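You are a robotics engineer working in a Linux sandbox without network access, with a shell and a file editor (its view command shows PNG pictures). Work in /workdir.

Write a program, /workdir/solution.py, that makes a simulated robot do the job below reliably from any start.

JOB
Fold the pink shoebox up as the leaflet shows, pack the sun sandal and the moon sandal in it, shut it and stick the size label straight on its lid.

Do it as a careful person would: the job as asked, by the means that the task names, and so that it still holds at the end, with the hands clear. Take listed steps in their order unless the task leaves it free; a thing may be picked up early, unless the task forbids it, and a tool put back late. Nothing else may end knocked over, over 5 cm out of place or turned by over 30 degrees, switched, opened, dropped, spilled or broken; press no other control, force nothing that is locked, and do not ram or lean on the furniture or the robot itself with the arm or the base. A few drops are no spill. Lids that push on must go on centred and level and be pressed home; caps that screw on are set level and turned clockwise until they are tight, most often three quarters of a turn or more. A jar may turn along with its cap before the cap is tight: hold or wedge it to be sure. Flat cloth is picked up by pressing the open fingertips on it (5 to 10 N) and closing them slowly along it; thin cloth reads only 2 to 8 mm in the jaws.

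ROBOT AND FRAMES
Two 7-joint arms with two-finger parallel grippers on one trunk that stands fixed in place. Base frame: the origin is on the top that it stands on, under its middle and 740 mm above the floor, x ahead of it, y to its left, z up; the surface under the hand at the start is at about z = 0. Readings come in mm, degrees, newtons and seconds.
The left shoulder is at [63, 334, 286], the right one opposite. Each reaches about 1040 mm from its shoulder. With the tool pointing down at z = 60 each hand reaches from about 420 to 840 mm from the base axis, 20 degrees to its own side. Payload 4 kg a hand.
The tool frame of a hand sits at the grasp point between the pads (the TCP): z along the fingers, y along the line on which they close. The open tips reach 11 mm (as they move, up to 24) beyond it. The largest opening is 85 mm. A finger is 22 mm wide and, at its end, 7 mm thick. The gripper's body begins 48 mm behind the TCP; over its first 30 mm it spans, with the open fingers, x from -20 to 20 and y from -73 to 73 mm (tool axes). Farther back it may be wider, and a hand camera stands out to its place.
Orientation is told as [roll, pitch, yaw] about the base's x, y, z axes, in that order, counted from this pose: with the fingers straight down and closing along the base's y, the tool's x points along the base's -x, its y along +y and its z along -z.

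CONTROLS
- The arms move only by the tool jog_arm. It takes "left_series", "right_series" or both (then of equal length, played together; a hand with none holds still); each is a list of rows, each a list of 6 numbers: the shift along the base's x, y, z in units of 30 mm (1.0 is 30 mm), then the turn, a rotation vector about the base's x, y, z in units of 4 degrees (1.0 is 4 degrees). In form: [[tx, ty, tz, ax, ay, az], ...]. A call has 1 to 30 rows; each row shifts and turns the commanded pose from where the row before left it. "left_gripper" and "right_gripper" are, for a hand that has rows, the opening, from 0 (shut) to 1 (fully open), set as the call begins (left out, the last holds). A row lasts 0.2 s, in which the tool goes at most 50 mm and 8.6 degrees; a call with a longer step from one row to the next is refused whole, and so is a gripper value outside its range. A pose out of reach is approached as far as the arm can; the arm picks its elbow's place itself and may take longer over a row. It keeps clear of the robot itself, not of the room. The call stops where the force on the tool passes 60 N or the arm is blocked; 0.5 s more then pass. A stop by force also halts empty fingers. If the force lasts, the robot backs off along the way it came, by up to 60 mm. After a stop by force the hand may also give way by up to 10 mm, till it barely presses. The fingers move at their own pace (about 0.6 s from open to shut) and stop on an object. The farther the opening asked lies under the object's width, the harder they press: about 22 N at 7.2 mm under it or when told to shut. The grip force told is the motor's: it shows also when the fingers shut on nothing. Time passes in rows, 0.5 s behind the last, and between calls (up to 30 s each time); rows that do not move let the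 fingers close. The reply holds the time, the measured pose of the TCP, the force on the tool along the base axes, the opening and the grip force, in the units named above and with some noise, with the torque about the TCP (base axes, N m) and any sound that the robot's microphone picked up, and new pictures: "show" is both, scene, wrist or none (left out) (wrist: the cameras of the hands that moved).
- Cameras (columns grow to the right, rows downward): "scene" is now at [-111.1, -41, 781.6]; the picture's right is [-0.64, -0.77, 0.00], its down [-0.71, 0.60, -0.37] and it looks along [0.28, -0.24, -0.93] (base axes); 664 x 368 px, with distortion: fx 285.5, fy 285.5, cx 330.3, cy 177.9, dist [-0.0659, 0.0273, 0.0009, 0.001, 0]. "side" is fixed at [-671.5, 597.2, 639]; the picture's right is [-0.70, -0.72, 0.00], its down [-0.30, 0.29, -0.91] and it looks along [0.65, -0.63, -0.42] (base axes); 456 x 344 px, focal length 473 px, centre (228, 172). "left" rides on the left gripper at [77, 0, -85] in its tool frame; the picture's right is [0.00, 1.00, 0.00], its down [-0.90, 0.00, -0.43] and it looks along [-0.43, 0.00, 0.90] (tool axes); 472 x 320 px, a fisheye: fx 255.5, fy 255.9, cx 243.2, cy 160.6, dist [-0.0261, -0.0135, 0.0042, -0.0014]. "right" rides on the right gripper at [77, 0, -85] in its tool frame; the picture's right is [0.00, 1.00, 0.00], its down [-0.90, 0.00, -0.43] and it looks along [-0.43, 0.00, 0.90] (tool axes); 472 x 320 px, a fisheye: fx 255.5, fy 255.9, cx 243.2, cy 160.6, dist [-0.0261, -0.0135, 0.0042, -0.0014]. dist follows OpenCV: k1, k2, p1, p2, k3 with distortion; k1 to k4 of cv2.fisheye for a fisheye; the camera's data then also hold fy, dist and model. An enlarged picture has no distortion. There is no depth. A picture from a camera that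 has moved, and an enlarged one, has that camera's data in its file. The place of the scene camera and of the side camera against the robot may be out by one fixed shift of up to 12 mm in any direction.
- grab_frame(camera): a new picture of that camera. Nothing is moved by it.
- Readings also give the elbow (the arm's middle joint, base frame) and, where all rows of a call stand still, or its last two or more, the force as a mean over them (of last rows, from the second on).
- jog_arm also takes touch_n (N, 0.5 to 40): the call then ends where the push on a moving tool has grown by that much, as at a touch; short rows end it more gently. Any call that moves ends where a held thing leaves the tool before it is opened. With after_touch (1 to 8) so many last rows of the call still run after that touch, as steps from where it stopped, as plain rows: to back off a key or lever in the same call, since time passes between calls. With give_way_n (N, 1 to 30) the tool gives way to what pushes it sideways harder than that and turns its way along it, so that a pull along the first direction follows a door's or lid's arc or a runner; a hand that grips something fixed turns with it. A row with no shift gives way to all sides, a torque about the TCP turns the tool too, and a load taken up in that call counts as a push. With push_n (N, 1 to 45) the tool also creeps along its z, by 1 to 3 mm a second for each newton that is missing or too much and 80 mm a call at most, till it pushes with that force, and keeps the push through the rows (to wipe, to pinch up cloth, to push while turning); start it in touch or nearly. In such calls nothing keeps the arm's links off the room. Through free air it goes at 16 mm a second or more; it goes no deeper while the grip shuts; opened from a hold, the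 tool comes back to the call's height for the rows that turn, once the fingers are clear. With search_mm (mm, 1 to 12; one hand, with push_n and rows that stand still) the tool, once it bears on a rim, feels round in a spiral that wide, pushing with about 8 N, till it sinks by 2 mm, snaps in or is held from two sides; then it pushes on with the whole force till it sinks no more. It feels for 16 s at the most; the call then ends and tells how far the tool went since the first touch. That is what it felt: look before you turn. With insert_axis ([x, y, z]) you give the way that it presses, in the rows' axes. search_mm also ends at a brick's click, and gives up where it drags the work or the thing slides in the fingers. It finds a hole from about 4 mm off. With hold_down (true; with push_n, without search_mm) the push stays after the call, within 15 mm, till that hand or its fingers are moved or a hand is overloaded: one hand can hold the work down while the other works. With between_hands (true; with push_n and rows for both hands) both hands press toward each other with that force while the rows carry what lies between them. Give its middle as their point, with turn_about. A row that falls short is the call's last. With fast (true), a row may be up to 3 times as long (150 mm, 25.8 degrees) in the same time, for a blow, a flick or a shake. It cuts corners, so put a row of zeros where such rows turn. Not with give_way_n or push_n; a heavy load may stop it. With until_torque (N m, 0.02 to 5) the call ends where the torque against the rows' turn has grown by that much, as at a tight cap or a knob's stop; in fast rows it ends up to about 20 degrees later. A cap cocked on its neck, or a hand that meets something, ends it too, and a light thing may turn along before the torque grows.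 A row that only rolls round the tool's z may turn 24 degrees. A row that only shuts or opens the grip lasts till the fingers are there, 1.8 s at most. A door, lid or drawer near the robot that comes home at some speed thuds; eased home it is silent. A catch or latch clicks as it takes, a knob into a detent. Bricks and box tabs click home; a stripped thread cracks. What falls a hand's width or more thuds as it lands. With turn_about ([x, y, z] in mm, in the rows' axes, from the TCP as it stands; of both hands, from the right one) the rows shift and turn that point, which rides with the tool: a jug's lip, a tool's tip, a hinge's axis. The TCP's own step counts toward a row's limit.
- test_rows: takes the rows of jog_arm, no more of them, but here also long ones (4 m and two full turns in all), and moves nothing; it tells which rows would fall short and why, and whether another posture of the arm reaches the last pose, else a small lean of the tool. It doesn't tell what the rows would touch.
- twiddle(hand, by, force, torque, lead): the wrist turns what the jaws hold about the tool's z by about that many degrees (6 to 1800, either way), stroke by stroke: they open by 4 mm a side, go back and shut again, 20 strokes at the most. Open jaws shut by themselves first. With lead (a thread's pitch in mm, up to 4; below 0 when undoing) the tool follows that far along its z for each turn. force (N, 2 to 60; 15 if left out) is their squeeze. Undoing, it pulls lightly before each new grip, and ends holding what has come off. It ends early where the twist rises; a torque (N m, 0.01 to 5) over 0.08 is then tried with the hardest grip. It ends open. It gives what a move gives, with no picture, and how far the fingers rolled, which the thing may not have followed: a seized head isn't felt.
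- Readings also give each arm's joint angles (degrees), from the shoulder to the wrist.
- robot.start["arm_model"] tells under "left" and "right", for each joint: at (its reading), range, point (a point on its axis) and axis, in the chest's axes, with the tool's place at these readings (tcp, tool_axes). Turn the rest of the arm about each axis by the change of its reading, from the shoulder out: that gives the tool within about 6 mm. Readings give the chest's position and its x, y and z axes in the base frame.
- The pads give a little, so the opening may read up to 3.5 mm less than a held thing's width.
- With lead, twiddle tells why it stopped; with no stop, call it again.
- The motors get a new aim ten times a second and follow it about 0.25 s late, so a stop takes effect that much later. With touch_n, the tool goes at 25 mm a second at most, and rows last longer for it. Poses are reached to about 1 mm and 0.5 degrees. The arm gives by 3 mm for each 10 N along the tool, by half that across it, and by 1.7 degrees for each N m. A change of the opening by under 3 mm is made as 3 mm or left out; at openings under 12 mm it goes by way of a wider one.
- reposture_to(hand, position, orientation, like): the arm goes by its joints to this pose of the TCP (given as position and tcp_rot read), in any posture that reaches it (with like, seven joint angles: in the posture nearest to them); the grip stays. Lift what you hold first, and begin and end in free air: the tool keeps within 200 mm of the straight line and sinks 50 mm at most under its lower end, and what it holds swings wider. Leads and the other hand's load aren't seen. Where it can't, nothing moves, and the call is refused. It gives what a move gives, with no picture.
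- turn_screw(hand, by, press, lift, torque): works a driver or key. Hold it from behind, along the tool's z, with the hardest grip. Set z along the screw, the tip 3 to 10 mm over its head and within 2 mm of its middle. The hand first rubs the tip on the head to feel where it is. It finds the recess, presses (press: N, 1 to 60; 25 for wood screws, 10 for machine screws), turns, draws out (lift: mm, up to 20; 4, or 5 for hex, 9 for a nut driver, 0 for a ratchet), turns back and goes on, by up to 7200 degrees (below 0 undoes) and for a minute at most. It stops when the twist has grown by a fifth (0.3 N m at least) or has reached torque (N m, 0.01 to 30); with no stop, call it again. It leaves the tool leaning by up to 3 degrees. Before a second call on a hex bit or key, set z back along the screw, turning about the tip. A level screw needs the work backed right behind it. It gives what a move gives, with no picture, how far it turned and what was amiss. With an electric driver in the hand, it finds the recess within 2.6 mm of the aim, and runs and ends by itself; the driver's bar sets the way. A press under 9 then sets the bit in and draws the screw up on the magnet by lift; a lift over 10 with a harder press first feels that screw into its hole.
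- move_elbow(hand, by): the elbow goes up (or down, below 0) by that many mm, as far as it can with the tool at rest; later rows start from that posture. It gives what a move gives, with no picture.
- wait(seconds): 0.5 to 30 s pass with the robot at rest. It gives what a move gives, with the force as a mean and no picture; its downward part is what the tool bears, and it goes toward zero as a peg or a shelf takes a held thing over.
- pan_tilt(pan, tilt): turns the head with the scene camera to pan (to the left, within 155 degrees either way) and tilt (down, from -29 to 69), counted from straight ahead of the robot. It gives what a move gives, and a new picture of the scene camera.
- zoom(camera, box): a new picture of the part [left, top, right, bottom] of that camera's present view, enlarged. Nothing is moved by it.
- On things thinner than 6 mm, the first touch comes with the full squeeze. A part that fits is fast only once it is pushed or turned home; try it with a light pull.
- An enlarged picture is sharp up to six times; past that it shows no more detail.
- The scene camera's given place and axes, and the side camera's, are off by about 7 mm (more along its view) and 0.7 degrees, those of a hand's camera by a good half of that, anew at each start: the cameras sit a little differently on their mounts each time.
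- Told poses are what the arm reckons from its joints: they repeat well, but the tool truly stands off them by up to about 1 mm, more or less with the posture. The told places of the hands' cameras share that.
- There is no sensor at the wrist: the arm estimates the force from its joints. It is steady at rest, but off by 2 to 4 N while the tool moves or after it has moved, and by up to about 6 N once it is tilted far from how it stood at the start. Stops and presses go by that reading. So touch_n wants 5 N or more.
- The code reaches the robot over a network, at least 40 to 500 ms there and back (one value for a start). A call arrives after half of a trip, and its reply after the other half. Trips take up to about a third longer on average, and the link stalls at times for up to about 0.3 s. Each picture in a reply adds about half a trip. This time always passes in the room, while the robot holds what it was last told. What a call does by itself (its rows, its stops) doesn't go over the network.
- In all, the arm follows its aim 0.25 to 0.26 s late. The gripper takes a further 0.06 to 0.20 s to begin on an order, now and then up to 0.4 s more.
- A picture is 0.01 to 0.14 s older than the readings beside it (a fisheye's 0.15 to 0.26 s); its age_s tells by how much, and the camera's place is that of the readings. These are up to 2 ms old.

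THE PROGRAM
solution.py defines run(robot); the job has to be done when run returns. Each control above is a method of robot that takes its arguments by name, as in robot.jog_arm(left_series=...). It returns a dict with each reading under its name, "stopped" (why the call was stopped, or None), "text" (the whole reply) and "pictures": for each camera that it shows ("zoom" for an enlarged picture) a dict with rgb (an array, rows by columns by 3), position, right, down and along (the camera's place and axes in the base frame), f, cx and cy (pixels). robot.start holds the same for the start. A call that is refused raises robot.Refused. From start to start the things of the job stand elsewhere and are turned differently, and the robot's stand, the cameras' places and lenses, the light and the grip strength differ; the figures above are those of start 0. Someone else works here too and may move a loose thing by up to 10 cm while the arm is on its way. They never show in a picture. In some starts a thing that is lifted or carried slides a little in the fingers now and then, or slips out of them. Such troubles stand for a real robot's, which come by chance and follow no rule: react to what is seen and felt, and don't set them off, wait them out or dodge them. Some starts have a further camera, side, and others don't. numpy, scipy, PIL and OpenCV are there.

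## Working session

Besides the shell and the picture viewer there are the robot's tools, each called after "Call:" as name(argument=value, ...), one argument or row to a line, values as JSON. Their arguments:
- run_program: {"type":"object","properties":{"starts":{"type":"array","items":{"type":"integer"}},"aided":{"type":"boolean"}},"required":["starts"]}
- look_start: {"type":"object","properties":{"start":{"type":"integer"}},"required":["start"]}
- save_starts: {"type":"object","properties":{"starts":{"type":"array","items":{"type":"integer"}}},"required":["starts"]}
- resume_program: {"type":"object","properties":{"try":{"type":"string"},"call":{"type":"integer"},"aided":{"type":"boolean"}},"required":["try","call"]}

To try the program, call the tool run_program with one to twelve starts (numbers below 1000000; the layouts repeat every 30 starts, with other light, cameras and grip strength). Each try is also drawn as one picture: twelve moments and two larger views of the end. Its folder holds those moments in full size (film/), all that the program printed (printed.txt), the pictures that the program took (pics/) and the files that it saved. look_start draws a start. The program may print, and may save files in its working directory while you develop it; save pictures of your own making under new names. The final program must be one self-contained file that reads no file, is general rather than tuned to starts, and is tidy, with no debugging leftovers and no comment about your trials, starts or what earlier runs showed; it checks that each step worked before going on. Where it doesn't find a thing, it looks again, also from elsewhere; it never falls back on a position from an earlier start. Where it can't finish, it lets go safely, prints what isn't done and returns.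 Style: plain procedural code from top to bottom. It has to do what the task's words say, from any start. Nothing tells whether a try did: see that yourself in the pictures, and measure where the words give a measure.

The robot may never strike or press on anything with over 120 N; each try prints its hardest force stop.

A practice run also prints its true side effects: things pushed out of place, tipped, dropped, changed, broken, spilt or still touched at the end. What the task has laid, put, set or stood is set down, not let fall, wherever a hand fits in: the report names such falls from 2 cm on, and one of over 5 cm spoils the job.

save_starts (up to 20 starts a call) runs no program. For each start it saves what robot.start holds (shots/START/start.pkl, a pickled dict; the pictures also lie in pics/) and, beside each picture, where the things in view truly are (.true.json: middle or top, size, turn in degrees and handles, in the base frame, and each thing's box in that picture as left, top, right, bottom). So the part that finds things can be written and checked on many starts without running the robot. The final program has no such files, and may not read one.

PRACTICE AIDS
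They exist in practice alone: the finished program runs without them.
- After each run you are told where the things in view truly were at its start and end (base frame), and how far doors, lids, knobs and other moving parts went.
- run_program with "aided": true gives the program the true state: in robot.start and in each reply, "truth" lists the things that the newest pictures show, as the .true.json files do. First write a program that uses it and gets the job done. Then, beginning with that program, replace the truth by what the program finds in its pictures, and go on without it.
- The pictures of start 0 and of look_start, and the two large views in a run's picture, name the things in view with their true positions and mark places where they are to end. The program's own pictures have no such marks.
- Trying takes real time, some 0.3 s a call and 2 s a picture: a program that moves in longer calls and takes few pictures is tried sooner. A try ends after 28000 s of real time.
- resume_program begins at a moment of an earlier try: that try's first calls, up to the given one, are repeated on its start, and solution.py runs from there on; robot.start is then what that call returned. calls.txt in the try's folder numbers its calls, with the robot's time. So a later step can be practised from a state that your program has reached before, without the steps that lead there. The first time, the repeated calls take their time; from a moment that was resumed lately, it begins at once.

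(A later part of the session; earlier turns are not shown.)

```bash
cd /workdir && ls && cat src/a_geo.py
```

```text
dev
last.sh
mk.sh
mont.py
pics
runs
shots
solution.py
src
start0
summ.py
"""Fold the pink shoebox, pack the two sandals, shut the lid and stick the size label on it.

Lengths are in mm and angles in degrees. A pose is a pair (position, axes as columns).
The box's own frame has u along the front wall, v toward the lid's hinge and z up.
"""
import itertools

import cv2
import numpy as np
from scipy import ndimage
from scipy.spatial.transform import Rotation

# Everything that is known so far: the robot, its last readings and what has been seen.
WORLD = {}

X, Y, Z = np.eye(3)
HANDS = ('left', 'right')
OTHER = {'left': 'right', 'right': 'left'}


# ---------------------------------------------------------------- geometry

def vec(*values):
    return np.array(values, float)


def unit(v):
    return np.asarray(v, float) / np.linalg.norm(v)


def sin(angle):
    return np.sin(np.radians(angle))


def cos(angle):
    return np.cos(np.radians(angle))


def wrap(angle):
    return (angle + 180) % 360 - 180


def heading(v):
    return float(np.degrees(np.arctan2(v[1], v[0])))


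def turn(axis, angle):
    return Rotation.from_rotvec(unit(axis) * np.radians(angle)).as_matrix()


def angle_between(a, b):
    return float(np.degrees(np.arccos(np.clip((np.sum(a * b) - 1) / 2, -1, 1))))


def level_pose(x, y, yaw, z=0.0):
    return vec(x, y, z), turn(Z, yaw)


def compose(a, b):
    return a[0] + a[1] @ b[0], a[1] @ b[1]


def inverse(a):
    return -a[1].T @ a[0], a[1].T


def place(pose, points):
    return pose[0] + np.asarray(points, float) @ pose[1].T


def shifted(pose, by):
    return pose[0] + by, pose[1]


def backed(pose, by):
    """The tool pose drawn back along the fingers."""
    return pose[0] - by * pose[1][:, 2], pose[1]


def swung(point, axis, angle):
    """The motion that turns things about an axis through a point."""
    axes = turn(axis, angle)
    return point - axes @ point, axes


def blend(a, b, share):
    twist = Rotation.from_matrix(b[1] @ a[1].T).as_rotvec()
    return a[0] + share * (b[0] - a[0]), Rotation.from_rotvec(share * twist).as_matrix() @ a[1]


def rectangle(x0, x1, y0, y1):
    return np.array([(x0, y0), (x1, y0), (x1, y1), (x0, y1)], float)


def at_height(outline, z):
    return np.c_[outline, np.full(len(outline), z)]


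def outward_normals(outline):
    edges = np.roll(outline, -1, 0) - outline
    normals = np.c_[edges[:, 1], -edges[:, 0]] / np.linalg.norm(edges, axis=1)[:, None]
    return normals * np.sign(np.sum(normals * (outline - outline.mean(0)), 1))[:, None]


def prism(pose, outline, low, high):
    """A solid: a convex outline in the pose's x-y plane, drawn out along its z."""
    outline = np.asarray(outline, float)
    normals = outward_normals(outline)
    return {'pose': pose, 'outline': outline, 'normals': normals,
            'offsets': np.sum(normals * outline, 1), 'low': low, 'high': high}


def distance_to(solid, points):
    local = (points.reshape(-1, 3) - solid['pose'][0]) @ solid['pose'][1]
    side = (solid['normals'] @ local[:, :2].T - solid['offsets'][:, None]).max(0)
    cap = np.maximum(solid['low'] - local[:, 2], local[:, 2] - solid['high'])
    outside = np.hypot(np.maximum(side, 0), np.maximum(cap, 0))
    return (outside + np.minimum(np.maximum(side, cap), 0)).reshape(points.shape[:-1])


ORIGIN = level_pose(0, 0, 0)


# ---------------------------------------------------------------- the blank

CARD = 1.6
WALL_V, WALL_TOP, SIDE_U, EAR_U, WING_U = 60.0, 128.0, 88.2, 86.0, 80.0
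ROLL_U, INNER_U, INNER_END, TUCK_V, TUCK_END = 156.3, 161.0, 227.5, 245.7, 309.0


def blank_panels():
    """Each panel's parent, a point on its crease, the crease's axis and its outline when flat."""
    panels = {
        'base': (None, (0, 0), X, rectangle(-SIDE_U, SIDE_U, -WALL_V, WALL_V)),
        'front': ('base', (0, -WALL_V), -X, rectangle(-EAR_U, EAR_U, -127.6, -WALL_V)),
        'back': ('base', (0, WALL_V), X, rectangle(-EAR_U, EAR_U, WALL_V, WALL_TOP)),
        'lid': ('back', (0, WALL_TOP), X, rectangle(-WING_U, WING_U, WALL_TOP, TUCK_V)),
        'tuck': ('lid', (0, TUCK_V), X,
                 [(-76, TUCK_V), (76, TUCK_V), (76, 289), (70, 303), (56, TUCK_END),
                  (-56, TUCK_END), (-70, 303), (-76, 289)]),
    }
    ear = np.array([(EAR_U, 62), (137.5, 62), (141.5, 66), (141.5, 111), (117.5, 125), (EAR_U, 126.5)])
    wing = np.array([(WING_U, 131.5), (88, 132.5), (98, 136.5), (110, 143.5), (124, 158),
                     (139.6, 180.5), (139.6, 221), (WING_U, 242)])
    inner = np.array([(INNER_U, -58), (INNER_END, -55), (INNER_END, 55), (INNER_U, 58)])
    for side in (1, -1):
        axis = -side * Y
        panels['front ear', side] = ('front', (side * EAR_U, 0), axis, ear * (side, -1))
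        panels['back ear', side] = ('back', (side * EAR_U, 0), axis, ear * (side, 1))
        panels['outer', side] = ('base', (side * SIDE_U, 0), axis,
                                 rectangle(SIDE_U, ROLL_U, -61, 61) * (side, 1))
        panels['rim', side] = (('outer', side), (side * ROLL_U, 0), axis,
                               rectangle(ROLL_U, INNER_U, -58, 58) * (side, 1))
        panels['inner', side] = (('rim', side), (side * INNER_U, 0), axis, inner * (side, 1))
        panels['wing', side] = ('lid', (side * WING_U, 0), axis, wing * (side, 1))
    return {name: (parent, vec(*point, CARD / 2), axis, np.array(outline, float))
            for name, (parent, point, axis, outline) in panels.items()}


PANELS = blank_panels()


def panel_poses(folds, pose=ORIGIN):
    """For each panel, the motion from where it lies in the flat blank to where it is."""
    poses = {'base': pose}
    for name, (parent, point, axis, _) in PANELS.items():
        if parent:
            poses[name] = compose(poses[parent], swung(point, axis, folds[name]))
    return poses


def box_solids(changes=None, without=()):
    """The panels that stand off the table, as they are or with some folds changed."""
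    if 'box' not in WORLD:
        return []
    poses = panel_poses({**WORLD['folds'], **(changes or {})}, WORLD['box'])
    return [prism(poses[name], PANELS[name][3], 0, CARD) for name in PANELS
            if name not in without and place(poses[name], at_height(PANELS[name][3], 0))[:, 2].max() > 6]
```

```bash
cd /workdir && cat src/b_arm.py
```

```text
# ---------------------------------------------------------------- the arms

SIDE = {'left': 1, 'right': -1}
SHOULDER = {'left': vec(60, 330, 285.7), 'right': vec(60, -330, 285.7)}
UPPER_ARM, FOREARM, HAND = 420.8, 314.4, 309.5
JOINT_HIGH = vec(175, 126, 175, 145, 175, 117, 175)
JOINT_LOW = vec(-175, -126, -175, 12, -175, -117, -175)
DOWN = np.diag([-1.0, 1.0, -1.0])
HEAD = vec(-110, 0, 790)
MAST = [prism(ORIGIN, [(52 * cos(a), 52 * sin(a)) for a in range(0, 360, 45)], 0, 85),
        prism(ORIGIN, rectangle(-120, 75, -34, 34), 80, 115),
        prism((vec(-5, 0, 100), turn(Y, -12)), rectangle(-25, 25, -25, 25), 0, 720),
        prism(ORIGIN, rectangle(-260, -50, -105, 105), 730, 950)]
FINGER_BALLS, HAND_BALLS = 4, 20


def tip_reach(opening):
    """How far the fingertips stand beyond the TCP."""
    return np.sqrt(57.5 ** 2 - (opening / 2 - 5.7) ** 2) - 33.0


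def tool_axes(along, across):
    """Tool axes with the fingers pointing along one direction and closing across another."""
    z = unit(along)
    y = unit(across - z * (across @ z))
    return np.c_[np.cross(y, z), y, z]


def tip_at(point, axes, opening=0.0, x=0.0, y=0.0):
    """The tool pose that puts a spot on the end of the fingers at a point."""
    return point - axes @ vec(x, y, tip_reach(opening)), axes


def hand_balls(opening):
    """Balls (x, y, z, radius) in the tool frame that cover the hand, the fingers first."""
    pairs = [(0, opening / 2 + 2, 10, 12), (0, opening / 2 + 8, -15, 15), (0, opening / 4 + 30, -42, 18),
             (0, 50, -66, 21), (0, 22, -88, 25), (58, 28, -155, 27)]
    singles = [(0, 0, -62, 22), (0, 0, -124, 41), (-42, 0, -103, 23), (82, 0, -101, 21),
               (0, 0, -170, 40), (0, 0, -215, 40), (0, 0, -260, 48), (0, 0, -HAND, 58)]
    return np.array([(x, s * y, z, r) for x, y, z, r in pairs for s in (1, -1)] + singles, float)


def about_z(a):
    c, s, o = np.cos(a), np.sin(a), np.zeros_like(a)
    return np.stack([c, -s, o, s, c, o, o, o, o + 1], -1).reshape(np.shape(a) + (3, 3))


def about_y(a):
    c, s, o = np.cos(a), np.sin(a), np.zeros_like(a)
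    return np.stack([c, o, s, o, o + 1, o, -s, o, c], -1).reshape(np.shape(a) + (3, 3))


def forward(hand, joints):
    """Elbow, wrist, TCP, tool axes and joint axes for any number of postures."""
    s, a = SIDE[hand], np.radians(joints)
    frames = [about_z(-s * a[..., 0])]
    for i in range(1, 7):
        frames.append(frames[-1] @ (about_y(a[..., i]) if i % 2 else about_z(s * a[..., i])))
    elbow = SHOULDER[hand] + UPPER_ARM * frames[1][..., 2]
    wrist = elbow + FOREARM * frames[3][..., 2]
    spindles = [f[..., 1] if i % 2 else (s if i else -s) * f[..., 2] for i, f in enumerate(frames)]
    return elbow, wrist, wrist + HAND * frames[6][..., 2], frames[6] * (-1, -1, 1), np.stack(spindles, -2)


def postures(hand, position, axes, twist, flip):
    """Joint angles for tool poses, given the upper arm's twist and the way the wrist bends."""
    s = SIDE[hand]
    w = position - HAND * axes[..., 2] - SHOULDER[hand]
    a4 = np.arccos(np.clip((np.sum(w * w, -1) - UPPER_ARM ** 2 - FOREARM ** 2)
                           / (2 * UPPER_ARM * FOREARM), -1, 1))
    a3 = np.full_like(a4, s * np.radians(twist))
    x, y = FOREARM * np.sin(a4) * np.cos(a3), FOREARM * np.sin(a4) * np.sin(a3)
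    z = UPPER_ARM + FOREARM * np.cos(a4)
    a2 = np.arccos(np.clip(w[..., 2] / np.hypot(x, z), -1, 1)) - np.arctan2(x, z)
    a1 = np.arctan2(w[..., 1], w[..., 0]) - np.arctan2(y, x * np.cos(a2) + z * np.sin(a2))
    rest = np.swapaxes(about_z(a1) @ about_y(a2) @ about_z(a3) @ about_y(a4), -1, -2) @ (axes * (-1, -1, 1))
    a5 = np.arctan2(flip * rest[..., 1, 2], flip * rest[..., 0, 2])
    a6 = flip * np.arccos(np.clip(rest[..., 2, 2], -1, 1))
    a7 = np.arctan2(flip * rest[..., 2, 1], -flip * rest[..., 2, 0])
    return wrap(np.degrees(np.stack([-s * a1, a2, s * a3, a4, s * a5, a6, s * a7], -1)))


def follow(hand, joints, position, axes):
    """The postures that small jogs to these poses lead to, and by how much they miss them."""
    for _ in range(2):
        elbow, wrist, tcp, now, spindles = forward(hand, joints)
        pivots = np.stack([np.broadcast_to(SHOULDER[hand], tcp.shape)] * 3 + [elbow] + [wrist] * 3, 1)
        jacobian = np.concatenate([np.cross(spindles, tcp[:, None] - pivots) / 300, spindles], 2)
        error = np.c_[(position - tcp) / 300, np.cross(now, axes, axis=1).sum(2) / 2]
        square = np.swapaxes(jacobian, 1, 2) @ jacobian + 1e-4 * np.eye(6)
        joints = joints + np.degrees(jacobian @ np.linalg.solve(square, error[..., None]))[..., 0]
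    return joints, 300 * np.linalg.norm(error, axis=1)


def arm_balls(hand, joints, opening=85.0):
    """Centres and radii of balls that cover the hand, the arm and what the hand carries."""
    elbow, wrist, tcp, axes, _ = forward(hand, joints)
    local = np.vstack([hand_balls(opening), WORLD['load'][hand]])
    riding = tcp[..., None, :] + local[:, :3] @ np.swapaxes(axes, -1, -2)
    links = [wrist + share * (elbow - wrist) for share in (0.25, 0.5, 0.75, 1)]
    links += [elbow + share * (SHOULDER[hand] - elbow) for share in (0.2, 0.4, 0.6, 0.8, 1)]
    links += [np.broadcast_to(SHOULDER[hand] - drop * Z, tcp.shape) for drop in (70, 130, 190, 250)]
    centres = np.concatenate([riding[..., :HAND_BALLS, :], np.stack(links, -2), riding[..., HAND_BALLS:, :]], -2)
    radii = np.r_[local[:HAND_BALLS, 3], 45, 46, 52, 68, 56, 50, 50, 56, 66, 54, 52, 52, 52, local[HAND_BALLS:, 3]]
    return centres, radii


def gap_between(a, b):
    """The least gap between each set of balls in a and all the balls in b."""
    others = b[0].reshape(-1, 3)
    squares = np.sum(a[0] ** 2, -1)[..., None] + np.sum(others ** 2, 1) - 2 * a[0] @ others.T
    gaps = np.sqrt(np.maximum(squares, 0)) - np.resize(b[1], len(others))
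    return (gaps.min(-1) - a[1]).min(-1)


def clearance(balls, card, fingers_touch):
    """The least room that each posture leaves; card may be passed more closely than hard things."""
    centres, radii = balls
    own, loose = slice(HAND_BALLS + 5, HAND_BALLS + 13), np.r_[:HAND_BALLS + 7, HAND_BALLS + 13:len(radii)]
    far = np.r_[:HAND_BALLS, HAND_BALLS + 13:len(radii)]
    room = gap_between((centres[..., far, :], radii[far]), (centres.reshape(-1, len(radii), 3)[0, own][3:], radii[own][3:]))
    body = slice(FINGER_BALLS, HAND_BALLS + 4)
    room = np.minimum(room, (centres[..., body, 2] - radii[body]).min(-1) + 8)
    for solid in MAST + list(WORLD['solids'].values()):
        room = np.minimum(room, (distance_to(solid, centres[..., loose, :]) - radii[loose]).min(-1))
    near = slice(FINGER_BALLS if fingers_touch else 0, HAND_BALLS + 2)
    for solid in card:
        room = np.minimum(room, (distance_to(solid, centres[..., near, :]) - radii[near]).min(-1) + 12)
    return room


# ---------------------------------------------------------------- moving

def note(reply):
    if 'left_position' in reply:
        WORLD['reading'] = reply
    return reply


def reading(hand, name):
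    return np.array(WORLD['reading'][f'{hand}_{name}'], float)


def tool_pose(hand):
    axes = Rotation.from_euler('xyz', reading(hand, 'tcp_rot'), degrees=True).as_matrix() @ DOWN
    return reading(hand, 'position'), axes


def pause(seconds):
    note(WORLD['robot'].wait(seconds=seconds))


def jog_rows(start, poses, step):
    rows = []
    for pose in poses:
        shift = pose[0] - start[0]
        twist = np.degrees(Rotation.from_matrix(pose[1] @ start[1].T).as_rotvec())
        count = int(max(np.linalg.norm(shift) / step, np.linalg.norm(twist) / 8)) + 1
        rows += [(np.r_[shift / 30, twist / 4] / count, blend(start, pose, (i + 1) / count)) for i in range(count)]
        start = pose
    return rows


def move(hand, poses, step=25.0, opening=None, **options):
    """Jog a hand through poses, by at most step mm a row. Returns why it stopped early, if it did."""
    rows = jog_rows(WORLD['aim'][hand], poses, step)
    grip = {} if opening is None else {f'{hand}_gripper': opening / 85}
    while rows:
        series = {f'{hand}_series': [row.tolist() for row, _ in rows[:30]]}
        stopped = note(WORLD['robot'].jog_arm(**series, **grip, **options))['stopped']
        grip = {}
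        if stopped:
            WORLD['aim'][hand] = tool_pose(hand)
            if 'held thing' not in stopped or len(WORLD['load'][hand]):
                return stopped
            done = int(np.argmin([np.linalg.norm(pose[0] - tool_pose(hand)[0]) for _, pose in rows[:30]]))
            rows = jog_rows(WORLD['aim'][hand], [pose for _, pose in rows[min(done + 1, len(rows) - 1):]], 45)
        else:
            WORLD['aim'][hand], rows = rows[:30][-1][1], rows[30:]
    if np.linalg.norm(WORLD['aim'][hand][0] - tool_pose(hand)[0]) > 20:
        WORLD['aim'][hand] = tool_pose(hand)
        return 'it fell short'
    return None


def set_opening(hand, opening):
    move(hand, [WORLD['aim'][hand]], opening=opening)


def joint_span(a, b):
    return np.abs((b - a) * (1.5, 1.5, 1, 1, 0.6, 0.8, 0.5)).max(-1)


def free_legs(hand, starts, ends, blocker, margin):
    """Which straight joint-space legs keep the margin from everything."""
    starts, ends = np.broadcast_arrays(np.atleast_2d(starts), np.atleast_2d(ends))
    count = int(joint_span(starts, ends).max() / 4) + 3
    free, card = np.ones(len(starts), bool), box_solids()
    for shares in (np.linspace(0, 1, 7)[1:], np.linspace(0, 1, count)[1:]):
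        if free.any():
            joints = starts[free, None] + shares[:, None] * (ends - starts)[free, None]
            balls = arm_balls(hand, joints, float(reading(hand, 'opening')))
            room = np.minimum(clearance(balls, card, False), gap_between(balls, blocker))
            free[free] = room.min(1) > margin
    return free


def route(hand, start, goal, other_joints):
    """Postures that lead from start to goal past everything, or None."""
    if joint_span(start, goal) < 0.5:
        return []
    blocker = arm_balls(OTHER[hand], other_joints)
    ends = arm_balls(hand, np.array([start, goal]), float(reading(hand, 'opening')))
    room = np.minimum(clearance(ends, box_solids(), False), gap_between(ends, blocker))
    if room[1] < 0:
        return None
    margin = min(25.0, room.min() - 3)
    if free_legs(hand, start, goal, blocker, margin)[0]:
        return [goal]
    random = WORLD['random']
    for spread in (12, 25, 45):
        vias = start + random.uniform(0, 1, (120, 1)) * (goal - start) + random.normal(0, spread, (120, 7))
        vias = np.clip(vias - vec(0, spread / 2, 0, spread / 2, 0, 0, 0), JOINT_LOW + 8, JOINT_HIGH - 8)
        vias = vias[(vias[:, 1] > -25) & (np.abs(vias[:, 5]) > 12)]
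        vias = vias[np.argsort(joint_span(start, vias) + joint_span(vias, goal))]
        out, back = free_legs(hand, start, vias, blocker, margin), free_legs(hand, goal, vias, blocker, margin)
        if (out & back).any():
            return [vias[out & back][0], goal]
        for first in vias[out][:5] if back.any() and spread > 12 else ():
            joined = free_legs(hand, first, vias[back][:15], blocker, margin)
            if joined.any():
                return [first, vias[back][:15][joined][0], goal]
    return None


def reposture(hand, start, goal):
    """Go along a straight joint-space leg, in pieces over which the tool keeps near a line."""
    track = forward(hand, start + np.linspace(0, 1, 11)[:, None] * (goal - start))[2]
    bulge = np.linalg.norm(track - np.linspace(track[0], track[-1], 11), axis=1).max()
    if bulge > 110 or track[:, 2].min() < min(track[0, 2], track[-1, 2]) - 30:
        reposture(hand, start, (start + goal) / 2)
        reposture(hand, (start + goal) / 2, goal)
        return
    position, axes = forward(hand, goal)[2:4]
    orientation = Rotation.from_matrix(axes @ DOWN).as_euler('xyz', degrees=True)
    note(WORLD['robot'].reposture_to(hand=hand, position=position.tolist(),
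                                     orientation=orientation.tolist(), like=goal.tolist()))
    WORLD['aim'][hand] = position, axes


def rests(hand):
    """Ways for a hand that has nothing to do: stay, or wait high up and out of the head's view."""
    now = reading(hand, 'joint angles')
    joints = np.array([now] + [(swing, lean, 0, bend, 0, min(110, 180 - lean - bend), np.clip(now[6], -150, 150))
                               for swing in range(-160, 161, 20) for lean, bend in ((5, 90), (20, 70), (-15, 95))])
    centres, radii = arm_balls(hand, joints)
    room = clearance((centres, radii), box_solids(), False)
    costs = 0.15 * joint_span(now, joints) + np.maximum(0, 60 - room)
    costs[0] = 0
    if 'box' in WORLD:
        sight = np.linspace(HEAD, WORLD['box'][0], 10), np.linspace(0, 200, 10)
        costs += 0.5 * np.maximum(0, -gap_between((centres[:, :HAND_BALLS + 7], radii[:HAND_BALLS + 7]), sight))
    return [{'hand': hand, 'joints': joints[i], 'balls': (centres[i:i + 1], radii), 'cost': costs[i]}
            for i in np.argsort(costs) if i == 0 or room[i] > 25]


def itinerary(goals):
    """Legs that bring both arms to their goal postures, one arm at a time, or None."""
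    orders = [[(hand, goals[hand]), (OTHER[hand], goals[OTHER[hand]])] for hand in HANDS]
    for hand in HANDS:
        busy = arm_balls(OTHER[hand], np.linspace(reading(OTHER[hand], 'joint angles'), goals[OTHER[hand]], 6))
        aside = [rest['joints'] for rest in rests(hand) if gap_between(rest['balls'], busy).min() > 70]
        orders += [[(hand, joints), (OTHER[hand], goals[OTHER[hand]]), (hand, goals[hand])] for joints in aside[:1]]
    for order in orders:
        now, legs = {hand: reading(hand, 'joint angles') for hand in HANDS}, []
        for hand, goal in order:
            stops = route(hand, now[hand], goal, now[OTHER[hand]])
            if stops is None:
                break
            legs += [(hand, a, b) for a, b in zip([now[hand]] + stops, stops)]
            now[hand] = goal
        else:
            return legs
    return None


def way(poses, opening=0.0, cost=0.0, hands=HANDS, **details):
    """One manner of doing a stroke: the tool poses from its start in free air to its end."""
    return {'poses': poses, 'opening': opening, 'cost': cost, 'hands': hands, **details}


def evenly(poses, count):
    """Positions and axes at even steps along a list of poses."""
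    positions = np.array([pose[0] for pose in poses + poses[-1:]])
    turns = Rotation.from_matrix(np.array([pose[1] for pose in poses + poses[-1:]]))
    twists = (turns[1:] * turns[:-1].inv()).as_rotvec()
    lengths = np.linalg.norm(np.diff(positions, axis=0), axis=1) + 200 * np.linalg.norm(twists, axis=1) + 1e-6
    marks = np.interp(np.linspace(0, lengths.sum(), count), np.r_[0, np.cumsum(lengths)], np.arange(len(positions)))
    index = np.minimum(marks.astype(int), len(poses) - 1)
    share = (marks - index)[:, None]
    return (positions[index] + share * (positions[index + 1] - positions[index]),
            (Rotation.from_rotvec(share * twists[index]) * turns[index]).as_matrix())


def options(hand, ways, frame, card, from_here=False):
    """The ways that this hand can go through, each with a posture to start in, the best first."""
    ways = [w for w in ways if hand in w['hands']]
    if not ways:
        return []
    count = int(np.clip(max(len(jog_rows(w['poses'][0], w['poses'], 30)) for w in ways[:3]), 3, 45))
    tracks = [evenly([compose(frame, pose) for pose in w['poses']], count) for w in ways]
    positions, axes = np.array([t[0] for t in tracks]), np.array([t[1] for t in tracks])
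    now = reading(hand, 'joint angles')
    seeds = [np.tile(now, (len(ways), 1))] if from_here else [
        postures(hand, positions[:, 0], axes[:, 0], twist, flip)
        for twist in (0, 30, -30, 65, -65) for flip in (1, -1)]
    index, joints = np.tile(np.arange(len(ways)), len(seeds)), np.concatenate(seeds)[:, None]
    for i in range(count):
        reached, miss = follow(hand, joints[:, -1], positions[index, i], axes[index, i])
        good = ((miss < 4) & (np.abs(reached - joints[:, -1]).max(1) < 35)
                & np.all((reached > JOINT_LOW + 2) & (reached < JOINT_HIGH - 2), 1))
        index, joints = index[good], np.concatenate([joints, reached[:, None]], 1)[good]
    if not len(index):
        return []
    joints = joints[:, 1:]
    centres, radii = arm_balls(hand, joints, ways[0]['opening'])
    room = clearance((centres, radii), card, True).min(1)
    slack = np.minimum(joints - JOINT_LOW, JOINT_HIGH - joints).min(1)
    costs = (np.array([w['cost'] for w in ways])[index] + np.maximum(0, 35 - room)
             + np.maximum(0, vec(15, 15, 15, 6, 25, 12, 25) - slack).sum(1) + 0.1 * np.abs(joints[:, 0, 2])
             + np.maximum(0, 20 - np.abs(joints[..., 5]).min(1)) + 0.06 * joint_span(now, joints[:, 0]))
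    return [{**ways[index[i]], 'hand': hand, 'joints': joints[i, 0], 'last': joints[i, -1], 'room': room[i],
             'balls': (centres[i], radii), 'cost': costs[i]} for i in np.argsort(costs) if room[i] > 8]


def pairings(ways, helps=None, frame=ORIGIN, card=None, help_card=None):
    """Pairs of a way for one hand and a way for the other that keep clear of each other, the best first."""
    card = box_solids() if card is None else card
    found = []
    for hand in HANDS:
        works = options(hand, ways, frame, card)[:60]
        if not works:
            continue
        helpers = rests(OTHER[hand]) if helps is None else options(
            OTHER[hand], helps, frame, card if help_card is None else help_card)[:250]
        if not helpers:
            continue
        middles = np.array([h['balls'][0][len(h['balls'][0]) // 2] for h in helpers]), helpers[0]['balls'][1]
        for work in works:
            if len(found) > 5 and work['cost'] + helpers[0]['cost'] > sorted(f[0] for f in found)[5]:
                break
            rough = gap_between(middles, (work['balls'][0][::3], work['balls'][1]))
            ranks = np.array([h['cost'] for h in helpers]) + np.maximum(0, 45 - rough)
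            for i in [i for i in np.argsort(ranks) if rough[i] > 12][:4]:
                gap = gap_between(helpers[i]['balls'], work['balls']).min()
                if gap > 12:
                    found.append((work['cost'] + helpers[i]['cost'] + max(0, 45 - gap), work, helpers[i]))
                    break
    return sorted(found, key=lambda pairing: pairing[0])


def get_ready(found):
    """Bring both hands to the start of the best pairing that can be reached. Returns its two ways."""
    for _, work, helper in found[:8]:
        legs = itinerary({w['hand']: w['joints'] for w in (work, helper)})
        if legs is None:
            continue
        try:
            for leg in legs:
                reposture(*leg)
        except WORLD['robot'].Refused:
            continue
        return work, helper
    raise RuntimeError('the hands find no way to the work')
```

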